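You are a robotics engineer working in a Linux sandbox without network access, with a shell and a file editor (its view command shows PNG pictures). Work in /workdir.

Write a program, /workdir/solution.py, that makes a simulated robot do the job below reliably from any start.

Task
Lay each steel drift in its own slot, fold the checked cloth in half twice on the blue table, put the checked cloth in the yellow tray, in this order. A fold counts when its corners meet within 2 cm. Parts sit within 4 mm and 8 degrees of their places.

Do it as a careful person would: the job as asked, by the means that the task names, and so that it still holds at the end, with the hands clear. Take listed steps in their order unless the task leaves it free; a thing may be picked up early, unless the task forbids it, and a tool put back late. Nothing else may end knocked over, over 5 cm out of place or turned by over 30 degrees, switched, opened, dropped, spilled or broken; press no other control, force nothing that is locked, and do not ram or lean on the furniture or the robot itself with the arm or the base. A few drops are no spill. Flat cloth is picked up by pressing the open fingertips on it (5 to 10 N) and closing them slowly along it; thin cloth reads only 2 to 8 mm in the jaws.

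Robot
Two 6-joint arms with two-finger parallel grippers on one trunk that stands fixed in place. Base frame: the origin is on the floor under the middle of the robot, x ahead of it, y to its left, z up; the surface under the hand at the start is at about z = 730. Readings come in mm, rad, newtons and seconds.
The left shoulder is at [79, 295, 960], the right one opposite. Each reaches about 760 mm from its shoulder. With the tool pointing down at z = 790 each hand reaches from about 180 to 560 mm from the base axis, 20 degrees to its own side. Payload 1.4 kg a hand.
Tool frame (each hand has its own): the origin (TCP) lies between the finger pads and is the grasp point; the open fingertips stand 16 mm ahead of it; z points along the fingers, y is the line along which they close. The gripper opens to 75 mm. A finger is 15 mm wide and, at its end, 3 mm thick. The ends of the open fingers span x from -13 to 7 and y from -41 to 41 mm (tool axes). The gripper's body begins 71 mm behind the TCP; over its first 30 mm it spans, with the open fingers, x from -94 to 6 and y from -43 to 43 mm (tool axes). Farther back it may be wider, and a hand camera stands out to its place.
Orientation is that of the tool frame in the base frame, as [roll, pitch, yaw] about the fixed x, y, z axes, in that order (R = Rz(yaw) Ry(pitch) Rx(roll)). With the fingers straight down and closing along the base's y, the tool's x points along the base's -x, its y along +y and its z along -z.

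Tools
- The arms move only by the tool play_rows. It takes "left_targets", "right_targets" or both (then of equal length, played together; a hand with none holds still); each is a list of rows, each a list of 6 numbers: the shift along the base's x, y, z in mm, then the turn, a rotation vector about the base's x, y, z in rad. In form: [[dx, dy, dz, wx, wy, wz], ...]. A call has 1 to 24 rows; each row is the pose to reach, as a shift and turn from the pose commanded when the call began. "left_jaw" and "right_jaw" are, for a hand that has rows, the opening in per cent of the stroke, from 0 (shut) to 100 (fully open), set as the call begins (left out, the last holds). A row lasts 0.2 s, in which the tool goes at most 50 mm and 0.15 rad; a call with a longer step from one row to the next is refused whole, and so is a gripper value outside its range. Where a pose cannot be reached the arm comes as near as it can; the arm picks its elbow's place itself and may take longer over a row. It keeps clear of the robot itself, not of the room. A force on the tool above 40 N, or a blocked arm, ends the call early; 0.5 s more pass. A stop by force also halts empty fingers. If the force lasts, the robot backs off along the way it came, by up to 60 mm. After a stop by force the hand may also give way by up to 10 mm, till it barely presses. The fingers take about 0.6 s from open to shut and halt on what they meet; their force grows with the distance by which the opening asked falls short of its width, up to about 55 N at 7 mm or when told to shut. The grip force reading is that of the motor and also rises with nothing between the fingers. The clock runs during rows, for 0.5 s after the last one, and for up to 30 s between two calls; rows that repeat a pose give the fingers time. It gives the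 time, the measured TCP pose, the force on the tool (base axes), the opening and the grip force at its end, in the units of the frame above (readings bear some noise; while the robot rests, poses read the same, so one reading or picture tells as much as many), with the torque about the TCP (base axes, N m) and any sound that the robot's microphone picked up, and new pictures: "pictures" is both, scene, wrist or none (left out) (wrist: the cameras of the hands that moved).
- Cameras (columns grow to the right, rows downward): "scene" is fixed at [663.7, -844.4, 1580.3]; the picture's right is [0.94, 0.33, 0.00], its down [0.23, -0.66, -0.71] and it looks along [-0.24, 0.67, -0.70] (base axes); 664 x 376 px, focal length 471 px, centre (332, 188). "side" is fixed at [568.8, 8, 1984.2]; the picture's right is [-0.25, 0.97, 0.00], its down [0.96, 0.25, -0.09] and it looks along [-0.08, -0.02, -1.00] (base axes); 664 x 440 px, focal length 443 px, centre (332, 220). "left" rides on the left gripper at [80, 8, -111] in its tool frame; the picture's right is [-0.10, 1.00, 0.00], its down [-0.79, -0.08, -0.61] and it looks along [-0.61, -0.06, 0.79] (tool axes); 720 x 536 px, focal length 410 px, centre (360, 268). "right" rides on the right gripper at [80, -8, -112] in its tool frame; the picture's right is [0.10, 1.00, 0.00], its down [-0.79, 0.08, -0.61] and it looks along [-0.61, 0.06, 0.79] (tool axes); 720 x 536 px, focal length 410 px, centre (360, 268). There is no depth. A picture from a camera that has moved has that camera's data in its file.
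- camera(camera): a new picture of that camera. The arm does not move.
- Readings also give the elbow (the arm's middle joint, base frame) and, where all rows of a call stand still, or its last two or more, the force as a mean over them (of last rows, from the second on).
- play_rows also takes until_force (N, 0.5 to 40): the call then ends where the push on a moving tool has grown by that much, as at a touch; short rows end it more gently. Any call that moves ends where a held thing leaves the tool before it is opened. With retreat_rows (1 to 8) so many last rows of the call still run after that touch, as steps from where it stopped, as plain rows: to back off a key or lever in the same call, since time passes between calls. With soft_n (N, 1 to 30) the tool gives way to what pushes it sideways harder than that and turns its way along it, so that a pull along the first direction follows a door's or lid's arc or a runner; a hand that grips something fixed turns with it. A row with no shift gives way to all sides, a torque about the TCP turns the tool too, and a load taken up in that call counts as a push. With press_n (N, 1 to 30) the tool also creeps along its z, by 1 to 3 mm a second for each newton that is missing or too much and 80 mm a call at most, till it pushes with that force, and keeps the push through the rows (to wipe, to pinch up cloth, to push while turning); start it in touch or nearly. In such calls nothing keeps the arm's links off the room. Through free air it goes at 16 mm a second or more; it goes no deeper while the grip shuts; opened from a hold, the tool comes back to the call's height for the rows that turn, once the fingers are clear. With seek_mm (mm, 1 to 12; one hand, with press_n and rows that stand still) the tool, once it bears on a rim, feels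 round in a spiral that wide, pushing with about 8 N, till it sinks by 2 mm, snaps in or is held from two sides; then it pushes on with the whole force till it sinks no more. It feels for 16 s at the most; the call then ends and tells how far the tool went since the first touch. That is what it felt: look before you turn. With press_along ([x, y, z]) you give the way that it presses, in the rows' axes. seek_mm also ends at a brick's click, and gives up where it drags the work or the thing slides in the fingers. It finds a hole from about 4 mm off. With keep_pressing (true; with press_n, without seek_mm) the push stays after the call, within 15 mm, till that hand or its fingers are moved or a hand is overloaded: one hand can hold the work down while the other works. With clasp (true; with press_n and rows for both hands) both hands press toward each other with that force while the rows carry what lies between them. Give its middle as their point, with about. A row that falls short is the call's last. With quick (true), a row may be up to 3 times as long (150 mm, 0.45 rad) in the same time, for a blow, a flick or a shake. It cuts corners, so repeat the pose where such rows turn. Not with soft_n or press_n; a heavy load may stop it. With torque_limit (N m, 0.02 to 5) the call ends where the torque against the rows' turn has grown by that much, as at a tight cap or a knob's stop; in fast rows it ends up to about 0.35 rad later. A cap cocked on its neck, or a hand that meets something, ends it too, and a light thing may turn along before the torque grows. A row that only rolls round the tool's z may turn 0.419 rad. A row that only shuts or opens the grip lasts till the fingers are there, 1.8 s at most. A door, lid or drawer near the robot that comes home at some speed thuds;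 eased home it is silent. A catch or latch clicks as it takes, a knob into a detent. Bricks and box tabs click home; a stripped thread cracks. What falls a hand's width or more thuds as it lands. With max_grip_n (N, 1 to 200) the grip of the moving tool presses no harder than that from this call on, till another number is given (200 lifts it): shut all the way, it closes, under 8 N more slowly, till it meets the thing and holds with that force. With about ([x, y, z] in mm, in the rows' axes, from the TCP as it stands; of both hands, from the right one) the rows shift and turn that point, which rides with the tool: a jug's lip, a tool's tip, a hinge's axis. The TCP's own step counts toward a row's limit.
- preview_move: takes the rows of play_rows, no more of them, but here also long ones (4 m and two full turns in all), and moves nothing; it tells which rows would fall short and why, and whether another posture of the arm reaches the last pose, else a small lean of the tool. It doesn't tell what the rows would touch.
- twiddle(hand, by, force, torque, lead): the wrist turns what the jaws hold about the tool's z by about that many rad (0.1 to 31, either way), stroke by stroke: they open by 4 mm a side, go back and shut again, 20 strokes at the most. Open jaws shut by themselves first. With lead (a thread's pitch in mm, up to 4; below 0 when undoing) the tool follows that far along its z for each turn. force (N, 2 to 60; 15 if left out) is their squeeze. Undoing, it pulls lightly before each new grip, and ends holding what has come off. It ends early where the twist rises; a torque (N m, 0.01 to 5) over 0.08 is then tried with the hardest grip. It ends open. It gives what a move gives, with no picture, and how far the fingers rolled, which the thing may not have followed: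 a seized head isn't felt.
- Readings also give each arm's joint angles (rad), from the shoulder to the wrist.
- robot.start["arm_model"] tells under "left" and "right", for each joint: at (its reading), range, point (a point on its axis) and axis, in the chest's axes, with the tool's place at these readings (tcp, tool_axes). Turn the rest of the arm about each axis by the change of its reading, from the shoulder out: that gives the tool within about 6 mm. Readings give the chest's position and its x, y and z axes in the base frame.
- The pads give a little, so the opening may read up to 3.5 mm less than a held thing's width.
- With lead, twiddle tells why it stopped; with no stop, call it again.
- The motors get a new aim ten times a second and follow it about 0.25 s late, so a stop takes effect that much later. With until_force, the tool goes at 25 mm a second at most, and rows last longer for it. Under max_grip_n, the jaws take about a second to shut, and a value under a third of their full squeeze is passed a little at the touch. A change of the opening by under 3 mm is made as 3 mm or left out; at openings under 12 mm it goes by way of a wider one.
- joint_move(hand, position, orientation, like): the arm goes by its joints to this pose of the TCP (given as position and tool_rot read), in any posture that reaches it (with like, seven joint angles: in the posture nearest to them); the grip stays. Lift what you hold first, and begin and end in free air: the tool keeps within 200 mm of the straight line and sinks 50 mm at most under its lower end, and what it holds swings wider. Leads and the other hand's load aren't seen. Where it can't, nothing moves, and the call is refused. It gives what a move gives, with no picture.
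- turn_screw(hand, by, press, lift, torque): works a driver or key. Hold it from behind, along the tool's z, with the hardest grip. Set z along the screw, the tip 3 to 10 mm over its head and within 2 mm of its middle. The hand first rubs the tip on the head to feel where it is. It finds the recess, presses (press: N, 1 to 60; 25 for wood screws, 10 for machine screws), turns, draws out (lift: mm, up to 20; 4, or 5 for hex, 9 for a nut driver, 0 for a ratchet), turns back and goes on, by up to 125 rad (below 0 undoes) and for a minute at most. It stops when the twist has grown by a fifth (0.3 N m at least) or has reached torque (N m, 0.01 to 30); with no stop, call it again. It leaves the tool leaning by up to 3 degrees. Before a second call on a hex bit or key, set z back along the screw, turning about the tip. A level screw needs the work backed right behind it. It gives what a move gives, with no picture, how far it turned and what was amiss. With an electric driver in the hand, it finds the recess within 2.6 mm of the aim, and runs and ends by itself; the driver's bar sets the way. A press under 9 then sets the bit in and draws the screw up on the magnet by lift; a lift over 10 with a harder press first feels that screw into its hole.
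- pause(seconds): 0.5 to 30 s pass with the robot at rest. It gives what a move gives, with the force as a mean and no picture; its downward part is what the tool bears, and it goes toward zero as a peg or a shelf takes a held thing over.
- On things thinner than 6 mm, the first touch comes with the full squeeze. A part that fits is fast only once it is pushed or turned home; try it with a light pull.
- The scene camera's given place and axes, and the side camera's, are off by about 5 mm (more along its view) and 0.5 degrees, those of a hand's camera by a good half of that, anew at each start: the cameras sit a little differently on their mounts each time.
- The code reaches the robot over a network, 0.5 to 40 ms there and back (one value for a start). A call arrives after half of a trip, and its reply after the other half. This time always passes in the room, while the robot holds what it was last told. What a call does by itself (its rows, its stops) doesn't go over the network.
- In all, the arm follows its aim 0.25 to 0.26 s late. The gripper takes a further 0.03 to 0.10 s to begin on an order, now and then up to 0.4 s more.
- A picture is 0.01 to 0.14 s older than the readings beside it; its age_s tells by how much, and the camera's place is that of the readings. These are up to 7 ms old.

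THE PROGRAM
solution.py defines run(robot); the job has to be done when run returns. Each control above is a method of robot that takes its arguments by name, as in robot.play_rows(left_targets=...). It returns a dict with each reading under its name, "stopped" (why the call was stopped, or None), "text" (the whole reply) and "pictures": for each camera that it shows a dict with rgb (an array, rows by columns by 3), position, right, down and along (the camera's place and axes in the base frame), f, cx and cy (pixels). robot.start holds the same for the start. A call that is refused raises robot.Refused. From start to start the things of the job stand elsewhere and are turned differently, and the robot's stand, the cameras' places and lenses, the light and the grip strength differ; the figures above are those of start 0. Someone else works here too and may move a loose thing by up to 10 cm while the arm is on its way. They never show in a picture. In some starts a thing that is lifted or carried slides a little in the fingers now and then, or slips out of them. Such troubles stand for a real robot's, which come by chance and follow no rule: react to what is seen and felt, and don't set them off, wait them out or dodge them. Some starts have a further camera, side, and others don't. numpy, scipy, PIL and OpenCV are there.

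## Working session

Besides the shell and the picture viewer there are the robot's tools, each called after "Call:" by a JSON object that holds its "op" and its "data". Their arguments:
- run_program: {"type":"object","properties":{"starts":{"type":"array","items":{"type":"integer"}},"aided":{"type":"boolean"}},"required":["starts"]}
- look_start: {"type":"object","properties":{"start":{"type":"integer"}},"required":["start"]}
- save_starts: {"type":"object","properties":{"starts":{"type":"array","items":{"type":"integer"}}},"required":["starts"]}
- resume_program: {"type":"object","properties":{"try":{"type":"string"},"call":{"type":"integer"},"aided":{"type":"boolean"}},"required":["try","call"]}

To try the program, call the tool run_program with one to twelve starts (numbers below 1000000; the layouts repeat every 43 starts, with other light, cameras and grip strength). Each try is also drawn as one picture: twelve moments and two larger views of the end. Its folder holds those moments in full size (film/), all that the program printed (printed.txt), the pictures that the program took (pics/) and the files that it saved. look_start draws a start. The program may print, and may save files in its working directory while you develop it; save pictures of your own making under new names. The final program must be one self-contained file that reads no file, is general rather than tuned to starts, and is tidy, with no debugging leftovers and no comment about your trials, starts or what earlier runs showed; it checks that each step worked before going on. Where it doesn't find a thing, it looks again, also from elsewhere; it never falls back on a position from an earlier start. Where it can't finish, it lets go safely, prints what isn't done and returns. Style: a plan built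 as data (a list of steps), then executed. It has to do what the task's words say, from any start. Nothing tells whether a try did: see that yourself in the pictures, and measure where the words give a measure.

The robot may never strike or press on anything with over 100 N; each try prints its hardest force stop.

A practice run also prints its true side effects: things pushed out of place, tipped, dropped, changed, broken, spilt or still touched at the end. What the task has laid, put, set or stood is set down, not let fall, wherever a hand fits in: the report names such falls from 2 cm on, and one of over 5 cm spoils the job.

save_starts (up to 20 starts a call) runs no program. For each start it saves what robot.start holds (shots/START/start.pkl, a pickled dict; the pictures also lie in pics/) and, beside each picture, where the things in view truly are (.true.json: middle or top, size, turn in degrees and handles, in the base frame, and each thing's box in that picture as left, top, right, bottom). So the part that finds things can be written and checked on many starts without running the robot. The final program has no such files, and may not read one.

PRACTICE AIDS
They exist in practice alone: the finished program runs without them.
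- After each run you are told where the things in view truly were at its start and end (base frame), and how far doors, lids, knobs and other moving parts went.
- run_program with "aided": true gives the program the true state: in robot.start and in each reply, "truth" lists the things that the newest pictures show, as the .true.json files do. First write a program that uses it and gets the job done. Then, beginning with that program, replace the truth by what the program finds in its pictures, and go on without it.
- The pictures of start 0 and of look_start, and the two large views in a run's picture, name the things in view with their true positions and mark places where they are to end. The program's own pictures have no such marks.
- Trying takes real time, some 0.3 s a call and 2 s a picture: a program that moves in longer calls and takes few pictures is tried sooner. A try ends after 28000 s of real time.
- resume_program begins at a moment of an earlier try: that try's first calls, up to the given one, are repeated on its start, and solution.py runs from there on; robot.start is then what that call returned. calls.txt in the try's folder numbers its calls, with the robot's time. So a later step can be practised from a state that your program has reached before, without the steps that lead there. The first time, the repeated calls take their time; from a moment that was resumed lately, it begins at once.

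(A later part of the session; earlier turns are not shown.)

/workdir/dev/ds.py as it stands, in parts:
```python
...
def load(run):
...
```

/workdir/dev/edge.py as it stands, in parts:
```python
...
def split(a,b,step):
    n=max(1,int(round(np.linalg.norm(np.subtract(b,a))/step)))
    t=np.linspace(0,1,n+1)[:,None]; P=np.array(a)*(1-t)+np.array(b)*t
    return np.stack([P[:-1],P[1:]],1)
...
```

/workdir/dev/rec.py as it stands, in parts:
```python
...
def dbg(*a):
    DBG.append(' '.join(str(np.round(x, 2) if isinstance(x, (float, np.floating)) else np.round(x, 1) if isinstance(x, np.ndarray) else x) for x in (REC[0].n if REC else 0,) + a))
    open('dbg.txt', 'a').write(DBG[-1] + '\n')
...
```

```bash
cd /workdir && cat dev/calls.py dev/mm.py dev/zz.py; grep -n "" runs/103_start16/dbg.txt | tail -40; echo; grep -n "" runs/103_start20/dbg.txt | tail -40
```

```text
import pickle,sys,glob,numpy as np
d=glob.glob(f'runs/{sys.argv[1]}')[0]; log=pickle.load(open(d+'/log.pkl','rb')); hands=sys.argv[4].split(',') if len(sys.argv)>4 else ['left']
for i in range(int(sys.argv[2]),min(int(sys.argv[3])+1,len(log))):
    n,k,o=log[i]
    print(i,round(o.get('time_s',0),1),{a:(round(b) if isinstance(b,float) else b) for a,b in k.items() if 'targets' not in a and 'pict' not in a and 'jaw' not in a},*[f"| n{len(k.get(h+'_targets',[]))} j{k.get(h+'_jaw') and round(k[h+'_jaw']*.75)} {np.round(o[h+'_position']).astype(int).tolist()} r{np.round(np.array(o[h+'_tool_rot']),2).tolist()} F{np.round(o[h+'_ft_force']).astype(int).tolist()} w{o[h+'_gripper_width']}" for h in hands if h+'_position' in o],(o['stopped'] or '')[:30])
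import pickle,sys,cv2,numpy as np,glob
# usage: mm.py ncols run:idx:cam ...   (idx may be negative; zoomed on the cloth)
ims=[]
for a in sys.argv[2:]:
    r,i,c=a.split(':'); d=(glob.glob(f'runs/{r}') or sorted(glob.glob(f'runs/{r}*')))[0]; log=pickle.load(open(d+'/log.pkl','rb')); i=int(i); i=max(j for j in range(i%len(log)+1) if c in log[j][2].get('pictures',{})); o=log[i][2]; p=o['pictures'][c]; r_=p['rgb'][:,:,::-1]
    if c in('scene','side'):
        T=[t for t in o.get('truth') or [] if t['name']=='checked cloth']
        X=np.array(T[0].get('centre',T[0].get('middle')) if T else [450,-60,730.],float); q=X-p['position']; u=p['f']*(q@p['right'])/(q@p['along'])+p['cx']; v=p['f']*(q@p['down'])/(q@p['along'])+p['cy']
        k=2.9; im=cv2.warpAffine(r_,np.array([[k,0,240-k*u],[0,k,160-k*v]]),(480,320),flags=cv2.INTER_CUBIC)
    else: im=cv2.resize(r_[:480],(480,320),interpolation=cv2.INTER_AREA)
    cv2.putText(im,f'{d[5:]} {i} {c}',(5,18),0,0.6,(0,255,0),2); ims.append(im)
n=int(sys.argv[1])
while len(ims)%n: ims.append(ims[0]*0)
cv2.imwrite('dev/m1.png',np.vstack([np.hstack(ims[i:i+n]) for i in range(0,len(ims),n)]))
import pickle,cv2,numpy as np,sys,glob
# usage: zz.py ncols run:idx:cam ...  (zoom on the fingertips)
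ims=[]
for a in sys.argv[2:]:
    r,i,c=a.split(':'); d=(glob.glob(f'runs/{r}') or sorted(glob.glob(f'runs/{r}*')))[0]; log=pickle.load(open(d+'/log.pkl','rb')); i=int(i)
    while c not in log[i][2].get('pictures',{}): i-=1
    im=cv2.resize(log[i][2]['pictures'][c]['rgb'][60:345,170:550,::-1],(380,285),interpolation=cv2.INTER_CUBIC)
    cv2.putText(im,f'{r} {i}',(5,18),0,0.6,(0,255,0),2); ims.append(im)
n=int(sys.argv[1])
while len(ims)%n: ims.append(ims[0]*0)
cv2.imwrite('dev/m1.png',np.vstack([np.hstack(ims[i:i+n]) for i in range(0,len(ims),n)]))
97:261 bottom [ -2. -13.] -0.02 112.47
98:262 t spread 536,-66,1 439,-71,100 441,-77,91 535,-67,0 jaws 3.7 3.8
99:263 corner 31.69 [-0.1  1.5] -0.01
100:263 corner 39.74 [-0.4 -0.6] 0.0
101:263 bottom [-0.2  0.5] -0.01 115.48
102:266 t landed 538,-61,1 493,-60,35 495,-65,26 537,-62,0 jaws 3.8 4.0
103:267 corner 352.23 [-7.  4.] 0.03
104:267 corner 271.76 [-0.1  4.7] 0.06
105:267 bottom [-2.5  5. ] 0.06 114.4
106:269 t pinned 541,-55,1 495,-59,25 497,-65,16 540,-56,0 jaws 3.8 4.0
107:271 t opened 542,-50,1 495,-56,26 501,-61,19 542,-52,0 jaws 59.6 60.0
108:274 T fold2 0,2,1 27,10,0 11,-3,12 XY 28 ALL 28 top 21
109:276 cloth [458.5  -4.7] 0.3 [164.7 156.2] 1.02
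110:276 step 14 fold the cloth again
111:283 tray [ 610. -320.] 0.0 [222. 222.] 1.39
112:289 T fold2 -2,0,1 2,28,0 6,11,10 XY 28 ALL 28 top 19
113:291 cloth [438.9   8.1] -0.05 [157.2 165.1] 1.01
114:291 step 15 turn the folded cloth to the tray
115:297 t shut 525,80,1 529,108,0 533,91,9 526,79,0 jaws 59.6 0.0
116:298 t lifted 525,80,1 529,108,0 533,91,9 526,79,0 jaws 59.6 0.0
117:301 T seen off None
118:303 cloth [440.8  30. ] -0.11 [156.9 165.4] 1.01
119:303 T end -1,1,1 3,29,0 7,12,9 XY 29 ALL 29 top 19
120:309 t shut 528,81,1 535,108,0 538,93,7 530,80,0 jaws 59.6 0.0
121:310 t lifted 528,79,1 535,106,0 538,91,7 530,78,0 jaws 59.6 0.0
122:313 T seen off None
123:315 cloth [442.1  33.7] -0.18 [156.4 166.1] 1.01
124:315 T end -2,1,1 5,28,0 8,13,7 XY 28 ALL 28 top 20
125:321 t shut 529,82,1 536,109,0 539,95,5 530,81,0 jaws 59.6 0.0
126:322 t lifted 529,81,1 536,107,0 539,93,6 530,79,0 jaws 59.6 0.0
127:325 T seen off None
128:327 cloth [441.2  37. ] -0.2 [156.1 165.5] 1.01
129:327 T end -1,2,1 6,28,0 9,14,6 XY 28 ALL 28 top 21
130:334 t shut 537,96,1 542,122,0 545,108,5 538,95,0 jaws 59.6 2.2
131:335 t lifted 529,81,1 533,105,0 535,91,5 530,80,0 jaws 59.6 1.8
132:337 t laid 683,-242,5 683,-228,6 691,-246,6 685,-247,4 jaws 59.6 1.8
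133:341 T seen [ 600.2 -301.4] -0.06 [156.9 150.8] 1.02 off [-9.8 18.6]
134:341 T end -2,5,1 -2,20,3 6,2,2 XY 20 ALL 20 top 29
135:341 step 16 put the cloth in the tray
136:342 step 17 take the hands clear

111:294 t opened 503,-43,1 503,-48,1 460,-50,8 502,-47,0 jaws 59.8 59.8
112:297 T fold2 1,4,1 12,5,1 -33,-21,4 XY 51 ALL 52 top 27
113:299 cloth [418.9   2.8] 0.37 [157.9 156.4] 1.02
114:299 step 14 fold the cloth again
115:306 tray [ 596.6 -294.9] -0.02 [222. 222.] 0.96
116:311 tray [ 596.6 -294.9] -0.02 [222. 222.] 1.01
117:317 T fold2 -4,3,1 2,12,1 3,-37,4 XY 49 ALL 49 top 26
118:319 cloth [436.1  35. ] -0.15 [157.3 160.1] 0.99
119:319 step 15 turn the folded cloth to the tray
120:327 t shut 530,85,1 538,95,1 532,47,4 533,81,0 jaws 59.8 1.4
121:328 t lifted 522,62,1 531,72,1 522,24,4 524,58,0 jaws 59.8 1.4
122:331 T seen off None
123:333 cloth [432.1  35.7] -0.39 [155.8 159.9] 1.0
124:333 T end -2,3,1 7,13,1 -1,-31,4 XY 44 ALL 44 top 24
125:340 t shut 533,72,1 543,81,1 532,39,3 535,68,0 jaws 59.8 0.0
126:341 t lifted 533,72,1 543,81,1 532,39,3 535,68,0 jaws 59.8 0.0
127:344 T seen off None
128:346 cloth [441.5  53.7] -0.48 [155.8 158.7] 1.0
129:346 T end -2,4,1 8,13,1 -3,-29,3 XY 43 ALL 43 top 25
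130:352 t shut 544,83,1 553,92,1 541,50,3 545,79,0 jaws 59.8 0.0
131:353 t lifted 543,83,1 553,92,1 541,50,3 545,79,0 jaws 59.8 0.0
132:356 T seen off None
133:358 cloth [450.4  68.9] -0.54 [155.8 157.5] 1.01
134:358 T end -2,4,1 8,13,1 -4,-29,3 XY 43 ALL 43 top 26
135:365 t shut 555,92,1 566,100,1 550,59,3 557,88,0 jaws 59.8 0.0
136:366 t lifted 555,92,1 566,100,1 550,59,3 557,88,0 jaws 59.8 0.0
137:369 T seen off None
138:371 cloth [461.4  83.4] -0.62 [155.  157.7] 1.01
139:371 T end -2,4,1 9,12,1 -7,-29,3 XY 44 ALL 44 top 26
140:371 T FAILED Trouble('the cloth will not go into the tray') Traceback (most recent call last):
141:  File "solution.py", line 1809, in run
142:    action(*arguments)
143:    ~~~~~~^^^^^^^^^^^^
144:  File "solution.py", line 1943, in g
145:    f(*a)
146:    ~^^^^
147:  File "solution.py", line 1772, in put_away
148:    raise Trouble("the cloth will not go into the tray")
149:<run_path>.Trouble: the cloth will not go into the tray
150:
```

```bash
cd /workdir && cat > dev/find_t.py <<'E'
import pickle,sys,glob
d=glob.glob(f'runs/{sys.argv[1]}')[0]; log=pickle.load(open(d+'/log.pkl','rb')); t=float(sys.argv[2])
print(min(i for i,(n,k,o) in enumerate(log) if o.get('time_s',0)>=t), len(log))
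E
python3 dev/find_t.py 103_start16 291; python3 dev/find_t.py 103_start20 319; cat dev/rec.py; ls runs/103_start16 runs/103_start16/film
```

```text
166 343
179 374


import pickle, time
np.set_printoptions(suppress=True, precision=2, linewidth=200)
class Rec:
    def __init__(s, robot):
        s.r = robot; s.start = robot.start; s.Refused = robot.Refused; s.log = [('start', {}, robot.start)]; s.truth = {}; s.note(robot.start)
    def note(s, o):
        for t in o.get('truth') or []: s.truth[t['name']] = t
        s.last = o
    def __getattr__(s, name):
        def f(**k):
            o = getattr(s.r, name)(**k); s.log.append((name, k, o)); s.note(o)
            odd = o.get('stopped') or ('REACH' if 'out of reach' in o['text'] and 'out of reach' not in s.log[-2][2]['text'] else None)
            if odd:
                dbg('odd', odd[:110]); s.odd = vars(s).get('odd', 0) + 1
                if s.odd < 4: print(' ', len(s.log) - 1, odd.replace('stopped in row', '')[:62])
            return o
        return f
    def save(s): pickle.dump(s.log, open('log.pkl', 'wb'))
    @property
    def n(s): return len(s.log) - 1
DEG = np.array([1, 1, 1, 57.3, 57.3, 57.3])
import os
def dump_rig(rig, name='rig.pkl'):
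    def enc(o):
        if isinstance(o, Pose): return ('Pose', o.p, o.R)
        if isinstance(o, (list, tuple)): return [enc(x) for x in o]
        return o
    pickle.dump([{k: enc(v) for k, v in vars(o).items()} for o in rig.arms + [rig.table]], open(name, 'wb'))
def load_rig(R, path):
    def dec(o):
        if isinstance(o, tuple): return Pose(*o[1:])
        if isinstance(o, list): return [dec(x) for x in o]
        return o
    objs = [object.__new__(c) for c in (Arm, Arm, Table)]
    for o, d in zip(objs, pickle.load(open(path, 'rb'))): vars(o).update({k: dec(v) for k, v in d.items()})
    for o in objs[:2]: o.aim_known = getattr(o, 'aim_known', True)
    rig = object.__new__(Rig); rig.robot = R; rig.left, rig.right = rig.arms = objs[:2]; rig.table = objs[2]; rig.pictures = {}
    return rig
def ticket(name):
    for i in range(1000):
        try: os.mkdir(f'/workdir/dev/tickets/{name}_{i}'); return i
        except FileExistsError: pass
def run(robot):
    R = Rec(robot)
    try: go(R)
    finally: R.save()
DBG = []
def dbg(*a):
    DBG.append(' '.join(str(np.round(x, 2) if isinstance(x, (float, np.floating)) else np.round(x, 1) if isinstance(x, np.ndarray) else x) for x in (REC[0].n if REC else 0,) + a))
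    open('dbg.txt', 'a').write(DBG[-1] + '\n')
REC = []
def run(robot):
    R = Rec(robot); REC.append(R)
    try: go(R)
    finally: R.save()

def truth(tag, rig, pictures='both'):
    R = REC[0]
    if not R.truth: return
    rig.stay(rig.arms, 1, pictures=pictures); t = R.truth['checked cloth']; c = np.array(t['own_corners'])
    dbg('T', tag, ' '.join(','.join(str(int(v)) for v in p) for p in np.r_[c[:1] - [0, 0, 731], c[1:] - at(c[0], 731)]), 'top', t.get('top_z'), 'pairs', int(norm(c[0] - c[3])), int(norm(c[1] - c[2])), 'all', int(norm(c[:, None] - c).max()), 'jaws', *[a.opening for a in rig.arms])
def resume(R, run, name):
    rig = load_rig(R, f'/workdir/runs/{run}/{name}.pkl'); l = [l for l in open(f'/workdir/runs/{run}/dbg.txt') if ' board ' in l][0]
    v = np.array(re.findall(r'[-\d.]+', l.split('board')[1]), float); R.truth.setdefault('x', 0)
    open('dbg.txt', 'a').write(l); return rig, Laundry(rig, flat_pose(v[:3], v[3]))
def corners(rig, N, t):
    rig.stay(rig.arms, 1, pictures='scene'); c = np.array(REC[0].truth['checked cloth']['own_corners']) - at(N, 731)
    return (c @ rot(UP * t)).round().astype(int)
def catch_up(rig, run, first, last):
    log = pickle.load(open(f'/workdir/runs/{run}/log.pkl', 'rb'))
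    for n, k, o in log[first + 1:last + 1]:
        if n != 'play_rows': continue
        for a in rig.arms:
            a.take(o)
            if a.name + '_targets' in k: a.aim = a.read if o['stopped'] or 'out of reach' in o['text'] else a.aim.moved(np.array(k[a.name + '_targets'][-1]))

def which(R, pattern):
    import glob
    for d in sorted(glob.glob(f'/workdir/runs/{pattern}')):
        log = pickle.load(open(d + '/log.pkl', 'rb'))
        if any(abs(o.get('time_s', -9) - R.start['time_s']) < .3 and norm(np.subtract(o.get('right_position', 0), R.start['right_position'])) < .6 for _, _, o in log): return d.split('/')[-1]

def truth(tag, rig, pictures='both'):
    R = REC[0]
    if not R.truth: return
    rig.stay(rig.arms, 1, pictures=pictures); t = R.truth['checked cloth']; c = np.array(t['own_corners'])
    rel = lambda v: ','.join(str(int(x)) for x in v); worst = int(norm(c[:, None] - c).max())
    if tag in ('fold1', 'hanging'): dbg('T', tag, 'L', rel(c[3] - c[0]), 'R', rel(c[2] - c[1]), 'top', int(t['top_z'] - 730), 'jaws', *[a.opening for a in rig.arms])
    elif tag in ('fold2', 'end'): dbg('T', tag, *[rel((c[i] - c[1])[:2]) for i in (2, 3, 0)], 'ALL', worst, 'top', int(t['top_z'] - 730))
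    else: dbg('t', tag, *[rel(p - [0, 0, 731]) for p in c], 'jaws', *[a.opening for a in rig.arms])
def cloth_job(rig, C, first=0, last=3):
    import traceback
    try:
        for i, (step, tag) in list(enumerate(((C.first_fold, 'fold1'), (C.second_fold, 'fold2'), (C.put_away, 'end'))))[first:last]:
            step(); rig.park(*rig.arms); truth(tag, rig); dump_rig(rig, f'rig{i + 3}.pkl')
    except Exception as e: dbg('T', 'FAILED', repr(e)); open('dbg.txt', 'a').write(traceback.format_exc())
    print(*[l for l in DBG if ' T ' in l], sep='\n')

def truth(tag, rig, pictures=None):
    R = REC[0]
    if not R.truth: return
    if pictures and tag != 'landed': rig.stay(rig.arms, 1, pictures=pictures)
    t = R.truth['checked cloth']; c = np.array(t['own_corners'])
    rel = lambda v: ','.join(str(int(x)) for x in v); worst = int(norm(c[:, None] - c).max())

    if tag == 'fold1': dbg('T', tag, 'L', rel(c[0] - c[3]), 'R', rel(c[1] - c[2]), 'top', int(t['top_z'] - 730))
    elif tag in ('fold2', 'end'): dbg('T', tag, *[rel(c[i] - c[3]) for i in (0, 1, 2)], 'XY', int(norm((c[:, None] - c)[..., :2]).max()), 'ALL', worst, 'top', int(t['top_z'] - 730))
    else: dbg('t', tag, *[rel(p - [0, 0, 731]) for p in c], 'jaws', *[a.opening for a in rig.arms])

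def cloth_job(rig, C, first=0, last=6):
    import traceback
    try:
        for i, step in list(enumerate((C.square_up, C.first_fold, C.turn_strip, C.second_fold, C.turn_packet, C.put_away)))[first:last]:
            step(); rig.park(*rig.arms); dump_rig(rig, f'step{i + 1}.pkl'); dbg('step', i + 1, 'tray', *(C.tray or ()))
    except Exception as e: dbg('T', 'FAILED', repr(e)); open('dbg.txt', 'a').write(traceback.format_exc())
    print(*[l.replace(' T ', ' ') for l in DBG if ' T ' in l], sep=' | ')
runs/103_start16:
calls.txt
dbg.txt
film
film.png
log.pkl
pics
printed.txt
solution.py
state12.pkl
state13.pkl
state14.pkl
state15.pkl
state16.pkl
state17.pkl
step12.pkl
step13.pkl
step14.pkl
step15.pkl
step16.pkl
step17.pkl

runs/103_start16/film:
00_0s.png
01_34s.png
02_76s.png
03_126s.png
04_179s.png
05_256s.png
06_307s.png
07_396s.png
08_476s.png
09_513s.png
10_581s.png
11_644s.png
```

```bash
cd /workdir && python3 dev/calls.py 103_start16 289 312 right; python3 dev/calls.py 103_start20 317 342 right; python3 dev/mm.py 3 103_start16:291:scene 103_start16:303:scene 103_start16:315:scene 103_start20:319:scene 103_start20:333:scene 103_start20:358:scene
```

```text
289 528.2 {} | n8 jNone [441, 16, 838] r[-3.1, 0.11, -1.97] F[4, 3, 0] w75.0 
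290 531.1 {} | n12 jNone [209, -267, 936] r[-3.09, 0.0, -1.71] F[1, 1, 0] w75.0 
291 0 {'camera': 'scene'} 
292 535.0 {'max_grip_n': 200} | n15 j50 [434, -98, 836] r[2.86, 0.06, -3.12] F[-2, -2, 0] w50.0 
293 537.3 {} | n9 jNone [432, -86, 765] r[2.2, 0.09, 3.13] F[-1, 0, 0] w50.0 
294 538.9 {} | n5 jNone [430, -85, 757] r[2.2, 0.09, 3.13] F[0, -1, 4] w49.9 
295 541.6 {} | n11 jNone [435, -43, 763] r[2.19, 0.1, 3.13] F[-2, 0, 1] w50.0 
296 543.1 {'max_grip_n': 60} | n5 j0.0 [430, -54, 737] r[2.2, 0.08, 3.13] F[-1, -1, 1] w0.0 
297 544.3 {} | n3 jNone [430, -54, 737] r[2.2, 0.08, 3.13] F[-1, 0, 1] w0.0 
298 546.6 {} | n9 jNone [429, -58, 802] r[2.35, 0.08, -3.14] F[0, 0, 0] w0.0 
299 549.4 {} | n11 j50 [428, -74, 844] r[2.86, 0.05, -3.11] F[1, 0, -1] w50.3 
300 552.1 {} | n10 j75 [507, -319, 948] r[-3.1, 0.13, -3.05] F[-5, 0, -1] w75.0 
301 552.9 {} | n1 jNone [507, -320, 948] r[-3.1, 0.13, -3.05] F[-3, 0, -1] w75.0 
302 556.0 {} | n11 jNone [208, -269, 937] r[-3.1, -0.0, -1.71] F[1, 1, 1] w75.0 
303 0 {'camera': 'scene'} 
304 559.5 {'max_grip_n': 200} | n13 j50 [427, -74, 835] r[2.85, 0.06, 3.11] F[-2, 0, 0] w50.0 
305 561.9 {} | n9 jNone [427, -62, 767] r[2.19, 0.09, 3.08] F[-1, 1, 1] w50.0 
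306 563.5 {} | n5 jNone [425, -62, 758] r[2.2, 0.08, 3.07] F[0, -1, 4] w49.9 
307 566.2 {} | n11 jNone [431, -21, 764] r[2.18, 0.1, 3.07] F[0, 0, 1] w50.0 
308 567.7 {'max_grip_n': 60} | n5 j0.0 [427, -29, 744] r[2.19, 0.09, 3.08] F[-1, 0, 4] w0.0 
309 568.9 {} | n3 jNone [427, -29, 744] r[2.19, 0.09, 3.08] F[-1, 1, 3] w0.0 
310 571.2 {} | n9 jNone [427, -33, 804] r[2.35, 0.09, 3.09] F[1, 1, -1] w0.0 
311 574.1 {} | n12 j50 [425, -47, 846] r[2.85, 0.05, 3.11] F[1, 0, 0] w49.6 
312 576.9 {} | n10 j75 [508, -320, 948] r[-3.1, 0.12, -3.06] F[-5, 1, -2] w74.6 
317 574.4 {} | n8 jNone [436, 28, 839] r[3.12, 0.13, -2.1] F[2, 2, 0] w74.9 
318 577.5 {} | n13 jNone [205, -275, 936] r[3.11, -0.02, -1.81] F[1, 1, 0] w74.9 
319 0 {'camera': 'scene'} 
320 581.2 {'max_grip_n': 200} | n14 j50 [415, -69, 836] r[2.85, -0.04, 2.99] F[-3, -1, 2] w49.7 
321 583.5 {} | n9 jNone [419, -60, 769] r[2.19, -0.05, 2.99] F[-1, -1, 1] w49.7 
322 584.5 {} | n2 jNone [420, -61, 769] r[2.19, -0.05, 2.98] F[1, 1, -1] w49.7 
323 585.4 {} | n2 jNone [420, -61, 771] r[2.18, -0.05, 2.99] F[0, 0, -1] w49.7 
324 587.0 {} | n5 jNone [417, -61, 760] r[2.2, -0.06, 2.98] F[0, 0, 4] w49.7 
325 589.7 {} | n11 jNone [425, -21, 765] r[2.18, -0.04, 3.0] F[-1, -1, 1] w49.7 
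326 591.3 {'max_grip_n': 60} | n5 j0.0 [425, -25, 756] r[2.15, -0.05, 3.0] F[0, 1, 5] w1.4 
327 592.4 {} | n3 jNone [425, -25, 756] r[2.15, -0.05, 3.0] F[1, 1, 5] w1.4 
328 594.8 {} | n9 jNone [423, -27, 806] r[2.35, -0.05, 2.99] F[0, 0, -1] w1.4 
329 597.8 {} | n12 j50 [420, -42, 846] r[2.86, -0.04, 2.99] F[-1, 1, 0] w50.0 
330 600.5 {} | n10 j75 [492, -294, 946] r[3.14, 0.06, 3.12] F[-3, -1, -2] w74.9 
331 601.2 {} | n1 jNone [493, -295, 946] r[3.14, 0.06, 3.12] F[-2, 0, -1] w74.9 
332 604.4 {} | n11 jNone [202, -277, 932] r[3.11, -0.02, -1.8] F[1, 0, 1] w74.9 
333 0 {'camera': 'scene'} 
334 608.8 {'max_grip_n': 200} | n18 j50 [386, -64, 837] r[2.87, -0.04, 2.74] F[-1, -1, 0] w50.0 
335 611.5 {} | n11 jNone [392, -53, 767] r[2.2, -0.05, 2.74] F[-1, 0, 1] w50.0 
336 612.5 {} | n2 jNone [392, -52, 768] r[2.2, -0.04, 2.74] F[1, 0, 0] w50.0 
337 614.0 {} | n5 jNone [389, -54, 758] r[2.21, -0.06, 2.74] F[-1, -2, 4] w50.0 
338 616.8 {} | n11 jNone [407, -16, 763] r[2.19, -0.04, 2.75] F[-1, 0, 1] w50.0 
339 618.4 {'max_grip_n': 60} | n5 j0.0 [401, -25, 742] r[2.2, -0.05, 2.74] F[0, -1, 3] w0.0 
340 619.5 {} | n3 jNone [401, -25, 742] r[2.21, -0.05, 2.75] F[0, 0, 3] w0.0 
341 621.8 {} | n9 jNone [398, -27, 805] r[2.35, -0.04, 2.75] F[0, 0, -1] w0.0 
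342 624.8 {} | n12 j50 [392, -43, 845] r[2.87, -0.04, 2.74] F[0, 0, -1] w50.0 
```

View /workdir/dev/m1.png

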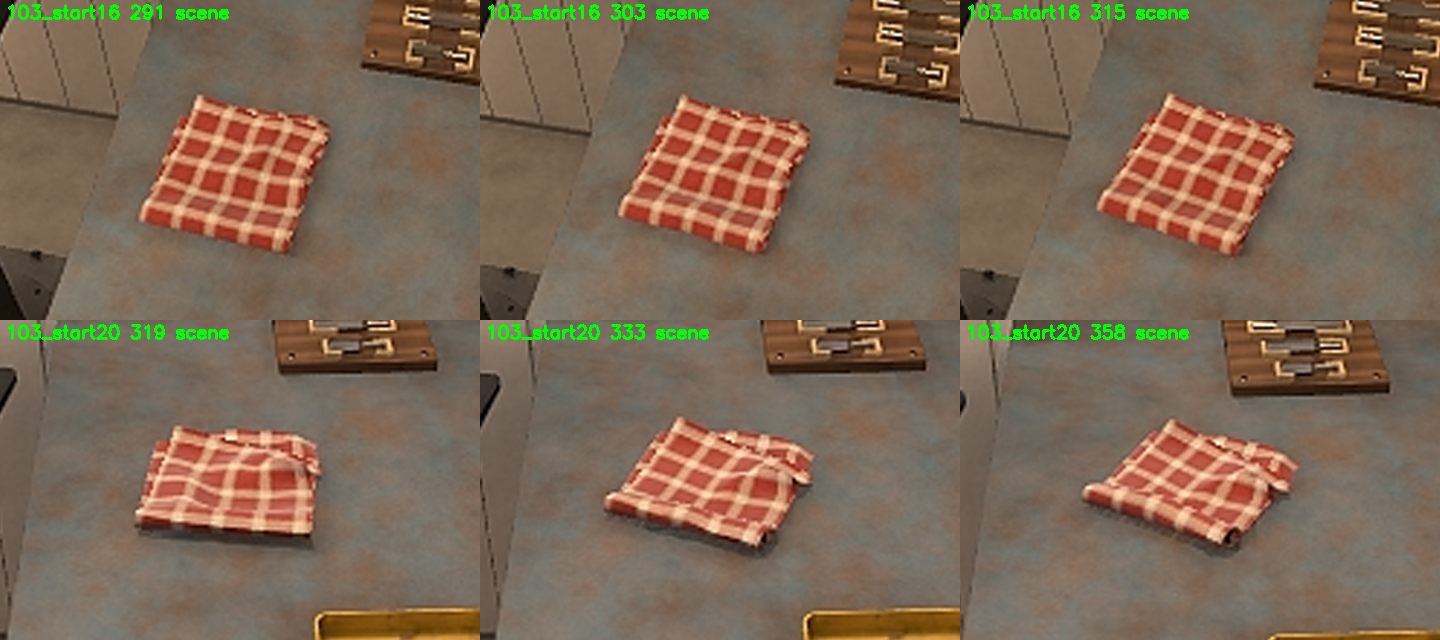

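```bash
cd /workdir && cat > dev/takes.py <<'E'
import glob,re,sys,pickle,numpy as np
for d in sorted(glob.glob('runs/*')):
    n=int(d.split('/')[1][:3])
    if n<int(sys.argv[1]): continue
    try: L=open(d+'/dbg.txt').read().split('\n')
    except: continue
    out=[]
    for i,l in enumerate(L):
        if ' t shut ' in l:
            prev=[x for x in L[:i] if ' T fold2' in x or ' T end' in x][-1:]
            top=re.search(r'XY (\d+) ALL \d+ top (\d+)',prev[0]).groups() if prev and 'XY' in prev[0] else None
            nxt=[x for x in L[i:] if ' T end' in x][:1]
            e=re.search(r'XY (\d+)',nxt[0]).group(1) if nxt and 'XY' in nxt[0] else None
            out.append(f"xy/top {top} shut {l.split()[-1]} lift {L[i+1].split()[-1]} -> {e}")
    if out: print(d[5:],' | '.join(out))
E
python3 dev/takes.py 85
```

```text
097_start12 xy/top None shut 3.6 lift 3.3 -> None
098_start1 xy/top None shut 2.0 lift 2.0 -> None
098_start14 xy/top None shut 3.3 lift 3.0 -> None
098_start16 xy/top None shut 4.0 lift 3.8 -> None
098_start20 xy/top None shut 4.0 lift 4.0 -> None
098_start33 xy/top None shut 1.3 lift 1.3 -> None
098_start5 xy/top None shut 3.9 lift 3.8 -> None
098_start8 xy/top None shut 0.0 lift 0.0 -> None
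100_start15 xy/top ('20', '30') shut 3.6 lift 3.5 -> 16
100_start19 xy/top ('52', '88') shut 4.8 lift 4.5 -> 67
100_start2 xy/top ('34', '30') shut 1.8 lift 1.8 -> 52
100_start23 xy/top ('5', '29') shut 4.6 lift 4.1 -> 5
100_start28 xy/top ('7', '30') shut 3.8 lift 3.8 -> 6
100_start34 xy/top ('11', '29') shut 5.7 lift 5.4 -> 8
100_start35 xy/top ('11', '32') shut 3.2 lift 3.2 -> 8
100_start8 xy/top ('17', '26') shut 2.9 lift 2.9 -> 15
101_start12 xy/top ('17', '24') shut 3.3 lift 3.0 -> 11
101_start17 xy/top ('8', '30') shut 3.8 lift 3.8 -> 6
101_start19 xy/top ('19', '27') shut 3.0 lift 3.0 -> 17
101_start2 xy/top ('20', '26') shut 3.2 lift 2.9 -> 13
101_start23 xy/top ('7', '23') shut 3.8 lift 3.8 -> 5
101_start26 xy/top ('26', '23') shut 3.2 lift 2.9 -> 28
101_start32 xy/top ('24', '26') shut 3.4 lift 3.2 -> 16
101_start34 xy/top ('10', '26') shut 3.8 lift 3.5 -> 9
103_start10 xy/top ('14', '23') shut 3.4 lift 3.2 -> 8
103_start11 xy/top ('29', '28') shut 3.0 lift 2.7 -> 21
103_start14 xy/top ('26', '23') shut 3.0 lift 2.7 -> 20
103_start16 xy/top ('28', '19') shut 0.0 lift 0.0 -> 29 | xy/top ('29', '19') shut 0.0 lift 0.0 -> 28 | xy/top ('28', '20') shut 0.0 lift 0.0 -> 28 | xy/top ('28', '21') shut 2.2 lift 1.8 -> 20
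103_start18 xy/top ('17', '25') shut 3.3 lift 3.3 -> 9
103_start20 xy/top ('49', '26') shut 1.4 lift 1.4 -> 44 | xy/top ('44', '24') shut 0.0 lift 0.0 -> 43 | xy/top ('43', '25') shut 0.0 lift 0.0 -> 43 | xy/top ('43', '26') shut 0.0 lift 0.0 -> 44
103_start5 xy/top ('5', '17') shut 4.2 lift 4.1 -> 6
103_start6 xy/top ('21', '26') shut 3.6 lift 3.2 -> 14
```

```bash
cd /workdir && ls dev | tr '\n' ' '; for r in 099 100 101 102 103; do echo; for d in runs/${r}_*; do echo -n "$d: "; grep -E ' T (scoop|fold2|no corners)' $d/dbg.txt | sed -E 's/ T / /; s/behind//; s/jaws//' | tr '\n' '|' | cut -c1-330; echo; done; done
```

```text
a.txt b.txt base.py c.txt calls.py cc.py dd.py ds.py e1.py e10.py e11.py e12.py e13.py e14.py e15.py e16.py e17.py e18.py e19.py e2.py e20.py e21.py e22.py e23.py e24.py e25.py e26.py e27.py e28.py e3.py e30.py e31.py e32.py e33.py e34.py e35.py e36.py e37.py e38.py e39.py e4.py e40.py e41.py e42.py e5.py e6.py e7.py e8.py e9.py edge.py fake.py find_t.py fr.py full.py full2.py kin.py lay.py ld.py lm.py m1.png m2.png mm.py mont.py old_cloth_v2.py old_fold_turned.py old_fold_v2.py old_fold_v3.py old_fold_v4.py old_fold_v5.py old_fold_v6.py old_fold_v7.py old_fold_v8.py old_fold_v9.py rec.py reg.py replay.py scooppics.py sim summ.py summ.txt summ2.py t1.py t10.py t11.py t12.py t13.py t14.py t15.py t16.py t17.py t18.py t19.py t2.py t20.py t21.py t22.py t23.py t24.py t25.py t26.py t27.py t28.py t29.py t3.py t30.py t31.py t32.py t33.py t34.py t35.py t36.py t4.py t40.py t41.py t42.py t5.py t50.py t51.py t52.py t53.py t6.py t60.py t61.py t62.py t63.py t7.py t70.py t71.py t72.py t73.py t74.py t8.py t80.py t81.py t82.py t83.py t84.py t9.py tagpics.py takes.py tc.py tickets vis.py zs.py zz.py 
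runs/099_start16: 15 scoop 46 47  4.6 3.4  0.0 0.0|44 fold2 5,2,-8 -9,0,-10 -8,3,-12 ALL 14 top 25|


runs/100_start15: 198 scoop 46 47  2.4 2.5  0.0 0.0|247 scoop 54 49  3.6 6.2  0.0 0.0|269 fold2 2,3,1 8,17,11 3,13,9 XY 18 ALL 21 top 32|286 fold2 -3,2,1 -17,11,10 -15,2,8 XY 20 ALL 22 top 30|

runs/100_start19: 177 scoop 44 46  2.4 2.4  0.0 0.0|226 scoop 50 50  3.9 6.9  0.0 0.0|247 fold2 2,3,1 3,7,16 -3,3,21 XY 7 ALL 21 top 29|264 fold2 -3,3,1 -7,7,11 -51,13,6 XY 52 ALL 52 top 88|

runs/100_start2: 182 scoop 46 44  2.5 2.5  0.0 0.0|229 scoop 51 49  4.0 4.7  0.0 0.0|251 fold2 4,5,2 3,-2,2 -25,-16,19 XY 35 ALL 39 top 31|268 fold2 -3,5,2 4,2,2 7,-28,19 XY 34 ALL 38 top 30|

runs/100_start23: 170 scoop 46 44  2.3 2.3  0.0 0.0|218 scoop 53 46  4.1 6.4  0.0 0.0|240 fold2 -1,2,2 -1,3,16 -6,1,21 XY 6 ALL 21 top 28|257 fold2 -1,0,2 -3,1,16 -2,-4,21 XY 5 ALL 21 top 29|

runs/100_start28: 233 scoop 47 45  2.6 2.6  0.0 0.0|281 scoop 53 47  3.8 7.0  0.0 0.0|303 fold2 0,6,1 5,1,10 0,-2,11 XY 8 ALL 12 top 31|320 fold2 -5,1,1 0,6,8 1,3,8 XY 7 ALL 10 top 30|

runs/100_start34: 901 scoop 43 44  2.4 2.4  0.0 0.0|979 scoop 51 44  3.5 6.2  0.0 0.0|1001 fold2 1,4,1 10,2,8 3,-2,16 XY 10 ALL 16 top 29|1026 fold2 -4,2,1 0,11,8 3,3,15 XY 11 ALL 15 top 29|

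runs/100_start35: 216 scoop 46 43  2.6 2.9  0.0 0.0|263 scoop 51 45  3.8 5.8  0.0 0.0|284 fold2 1,4,2 10,6,8 3,1,7 XY 11 ALL 14 top 33|301 fold2 -4,2,2 -3,11,8 -1,4,7 XY 11 ALL 13 top 32|

runs/100_start8: 212 scoop 47 45  2.6 2.6  0.0 0.0|261 scoop 50 49  3.8 4.8  0.0 0.0|283 fold2 -5,-5,1 0,12,19 -5,3,14 XY 17 ALL 25 top 26|300 fold2 3,-6,1 -12,3,19 -4,-4,13 XY 17 ALL 25 top 26|


runs/101_start12: 215 scoop 47 46  2.4 2.4  0.0 0.0|258 scoop 52 47  3.9 4.8  0.0 0.0|274 fold2 0,2,2 16,7,0 9,0,6 XY 17 ALL 17 top 24|290 fold2 -3,0,2 -2,17,0 2,8,6 XY 17 ALL 17 top 24|

runs/101_start17: 191 scoop 44 44  2.4 2.4  0.0 0.0|239 scoop 51 49  3.6 6.7  0.0 0.0|255 fold2 1,2,1 8,-1,8 2,-5,8 XY 8 ALL 11 top 30|279 fold2 -2,1,1 2,8,7 4,1,6 XY 8 ALL 10 top 30|

runs/101_start19: 233 scoop 47 46  2.4 2.4  0.0 0.0|273 scoop 50 51  3.6 4.8  0.0 0.0|296 fold2 -1,-1,1 15,1,11 -3,-8,7 XY 20 ALL 20 top 27|312 fold2 1,-2,1 4,14,10 7,-5,4 XY 19 ALL 20 top 27|

runs/101_start2: 173 scoop 46 44  2.2 2.5  0.0 0.0|211 scoop 51 48  4.3 6.5  0.0 0.0|241 fold2 2,1,1 19,7,2 9,2,5 XY 20 ALL 20 top 25|257 fold2 -1,2,1 -7,19,3 -2,8,5 XY 20 ALL 20 top 26|

runs/101_start23: 166 scoop 48 44  2.3 2.3  0.0 0.0|205 scoop 52 47  3.8 6.7  0.0 0.0|220 fold2 1,6,2 6,6,4 1,3,6 XY 8 ALL 9 top 24|236 fold2 -5,2,2 -3,7,4 -2,2,6 XY 7 ALL 8 top 23|

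runs/101_start26: 172 scoop 46 45  2.6 2.6  0.0 0.0|210 scoop 51 50  3.8 4.5  0.0 0.0|226 fold2 -11,-10,2 12,0,15 -8,-12,6 XY 25 ALL 28 top 23|242 fold2 4,-13,1 4,13,14 8,-11,6 XY 26 ALL 29 top 23|

runs/101_start32: 227 scoop 46 43  2.4 2.7  0.0 0.0|270 scoop 52 49  4.1 5.2  0.0 0.0|286 fold2 -2,2,2 11,7,10 -15,-7,6 XY 29 ALL 29 top 27|302 fold2 -2,0,2 -1,13,10 1,-11,5 XY 24 ALL 24 top 26|

runs/101_start34: 257 scoop 45 45  2.4 2.4  0.0 0.0|298 scoop 50 46  3.8 5.4  0.0 0.0|314 fold2 2,4,1 9,0,9 0,-7,5 XY 11 ALL 12 top 27|332 fold2 -4,3,1 2,9,8 6,-1,5 XY 10 ALL 12 top 26|


runs/102_start1: 59 scoop 47 44  2.7 2.4  0.02 0.0|100 scoop 50 50  3.4 6.5  0.0 0.0|119 scoop 46 43  4.8 6.8  0.0 0.0|137 scoop 52 48  3.1 9.5  0.0 0.0|155 scoop 48 44  3.1 5.1  0.0 0.0|170 fold2 -1,5,2 18,-7,0 0,-32,3 XY 37 ALL 37 top 29|

runs/102_start13: 57 scoop 45 44  2.4 2.8  0.0 0.0|98 scoop 44 42  3.6 7.0  0.0 0.0|114 scoop 49 49  4.0 6.4  0.0 0.0|130 scoop 44 42  4.2 6.2  0.0 0.0|147 scoop 54 49  3.2 4.6  0.0 0.0|161 fold2 -8,-16,0 22,-24,4 -2,-41,9 XY 41 ALL 42 top 22|

runs/102_start21: 59 scoop 46 47  2.3 2.3  0.0 0.0|100 scoop 45 43  3.5 6.1  0.0 0.0|118 scoop 53 48  2.6 6.2  0.0 0.0|

runs/102_start27: 57 scoop 45 44  2.2 2.9  0.03 0.0|96 scoop 45 42  3.4 4.6  0.0 0.0|115 scoop 51 48  4.6 6.2  0.0 0.0|134 scoop 46 43  3.8 3.7  0.0 0.0|151 scoop 53 48  4.2 4.2  0.0 0.0|166 fold2 -4,-7,2 -10,-4,16 -11,-13,16 XY 17 ALL 23 top 22|

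runs/102_start3: 59 scoop 44 45  2.5 2.5  0.0 0.0|99 scoop 52 49  4.0 4.7  0.0 0.0|118 scoop 45 42  3.1 6.5  0.0 0.0|

runs/102_start4: 57 scoop 44 44  2.6 2.9  0.0 0.0|96 scoop 43 40  3.7 5.7  0.0 0.0|114 scoop 51 47  4.4 5.9  0.0 0.0|132 scoop 47 42  4.2 5.3  0.0 0.0|150 scoop 53 45  2.0 4.4  0.0 0.0|165 fold2 -3,-6,1 0,4,4 -8,-10,7 XY 16 ALL 16 top 37|

runs/102_start7: 59 scoop 45 46  2.4 2.4  0.0 0.0|99 scoop 49 50  3.8 5.9  0.0 0.0|117 scoop 44 41  5.2 5.9  0.0 0.0|136 scoop 50 49  1.8 3.1  0.0 0.0|163 scoop 43 41  0.0 3.8  0.0 0.0|

runs/102_start9: 59 scoop 46 45  2.4 2.7  0.0 0.0|98 scoop 52 48  3.6 4.8  0.0 0.0|116 scoop 48 42  3.6 5.9  0.0 0.0|135 scoop 54 50  1.3 5.0  0.0 0.0|156 scoop 48 42  0.0 5.0  0.0 0.0|


runs/103_start10: 218 scoop 45 46  2.9 2.7  0.0|259 scoop 44 42  3.8 5.0  0.0|276 scoop 45 42  6.1 6.7  0.0|290 fold2 1,4,1 13,6,3 10,6,4 XY 14 ALL 14 top 22|305 fold2 -4,2,1 0,14,3 -2,11,4 XY 14 ALL 14 top 23|

runs/103_start11: 179 scoop 47 47  2.3 2.3  0.0|217 scoop 46 43  6.5 3.0  0.0|236 scoop 45 44  3.8 2.3  0.0|263 scoop 44 44  4.2 3.4  0.0|278 fold2 -7,-10,2 -11,7,6 -29,6,7 XY 29 ALL 30 top 29|298 fold2 7,-10,2 -11,-8,6 -14,-26,6 XY 29 ALL 30 top 28|

runs/103_start14: 170 scoop 48 44  2.4 2.4  0.0|208 scoop 46 40  5.7 2.4  0.0|227 scoop 47 43  3.6 3.3  0.0|254 scoop 43 41  3.9 4.8  0.0|269 fold2 -3,-4,1 12,8,18 -2,-9,11 XY 22 ALL 25 top 25|284 fold2 2,-5,1 -1,20,6 6,-6,11 XY 26 ALL 27 top 23|

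runs/103_start16: 176 scoop 44 43  2.4 2.4  0.0|215 scoop 44 39  3.4 2.2  0.0|232 scoop 43 40  3.4 2.9  0.0|259 scoop 42 40  3.8 3.8  0.0|274 fold2 0,2,1 27,10,0 11,-3,12 XY 28 ALL 28 top 21|289 fold2 -2,0,1 2,28,0 6,11,10 XY 28 ALL 28 top 19|

runs/103_start18: 232 scoop 45 46  2.2 2.6  0.0|270 scoop 45 43  3.7 7.0  0.0|285 fold2 2,3,1 17,2,3 8,-2,6 XY 17 ALL 17 top 25|300 fold2 -2,2,1 2,17,3 4,7,6 XY 17 ALL 17 top 25|

runs/103_start20: 199 scoop 46 45  2.2 2.9  0.0|238 scoop 46 43  2.9 2.9  0.0|256 scoop 46 43  6.1 2.9  0.0|282 scoop 45 42  3.6 3.2  0.0|297 fold2 1,4,1 12,5,1 -33,-21,4 XY 51 ALL 52 top 27|317 fold2 -4,3,1 2,12,1 3,-37,4 XY 49 ALL 49 top 26|

runs/103_start5: 190 scoop 47 48  2.7 2.4  0.0|229 scoop 44 44  4.1 7.6  0.0|244 fold2 1,5,2 4,4,3 -1,4,5 XY 5 ALL 6 top 18|259 fold2 -5,3,1 -3,5,3 -4,1,5 XY 5 ALL 6 top 17|

runs/103_start6: 168 scoop 47 43  2.4 2.6  0.0|207 scoop 45 41  3.6 2.4  0.0|235 scoop 45 41  4.0 3.6  0.0|263 scoop 44 42  3.6 4.0  0.0|277 fold2 -1,1,2 11,0,15 -10,-9,13 XY 22 ALL 22 top 26|292 fold2 0,-1,2 5,10,15 5,-11,12 XY 21 ALL 21 top 26|
```

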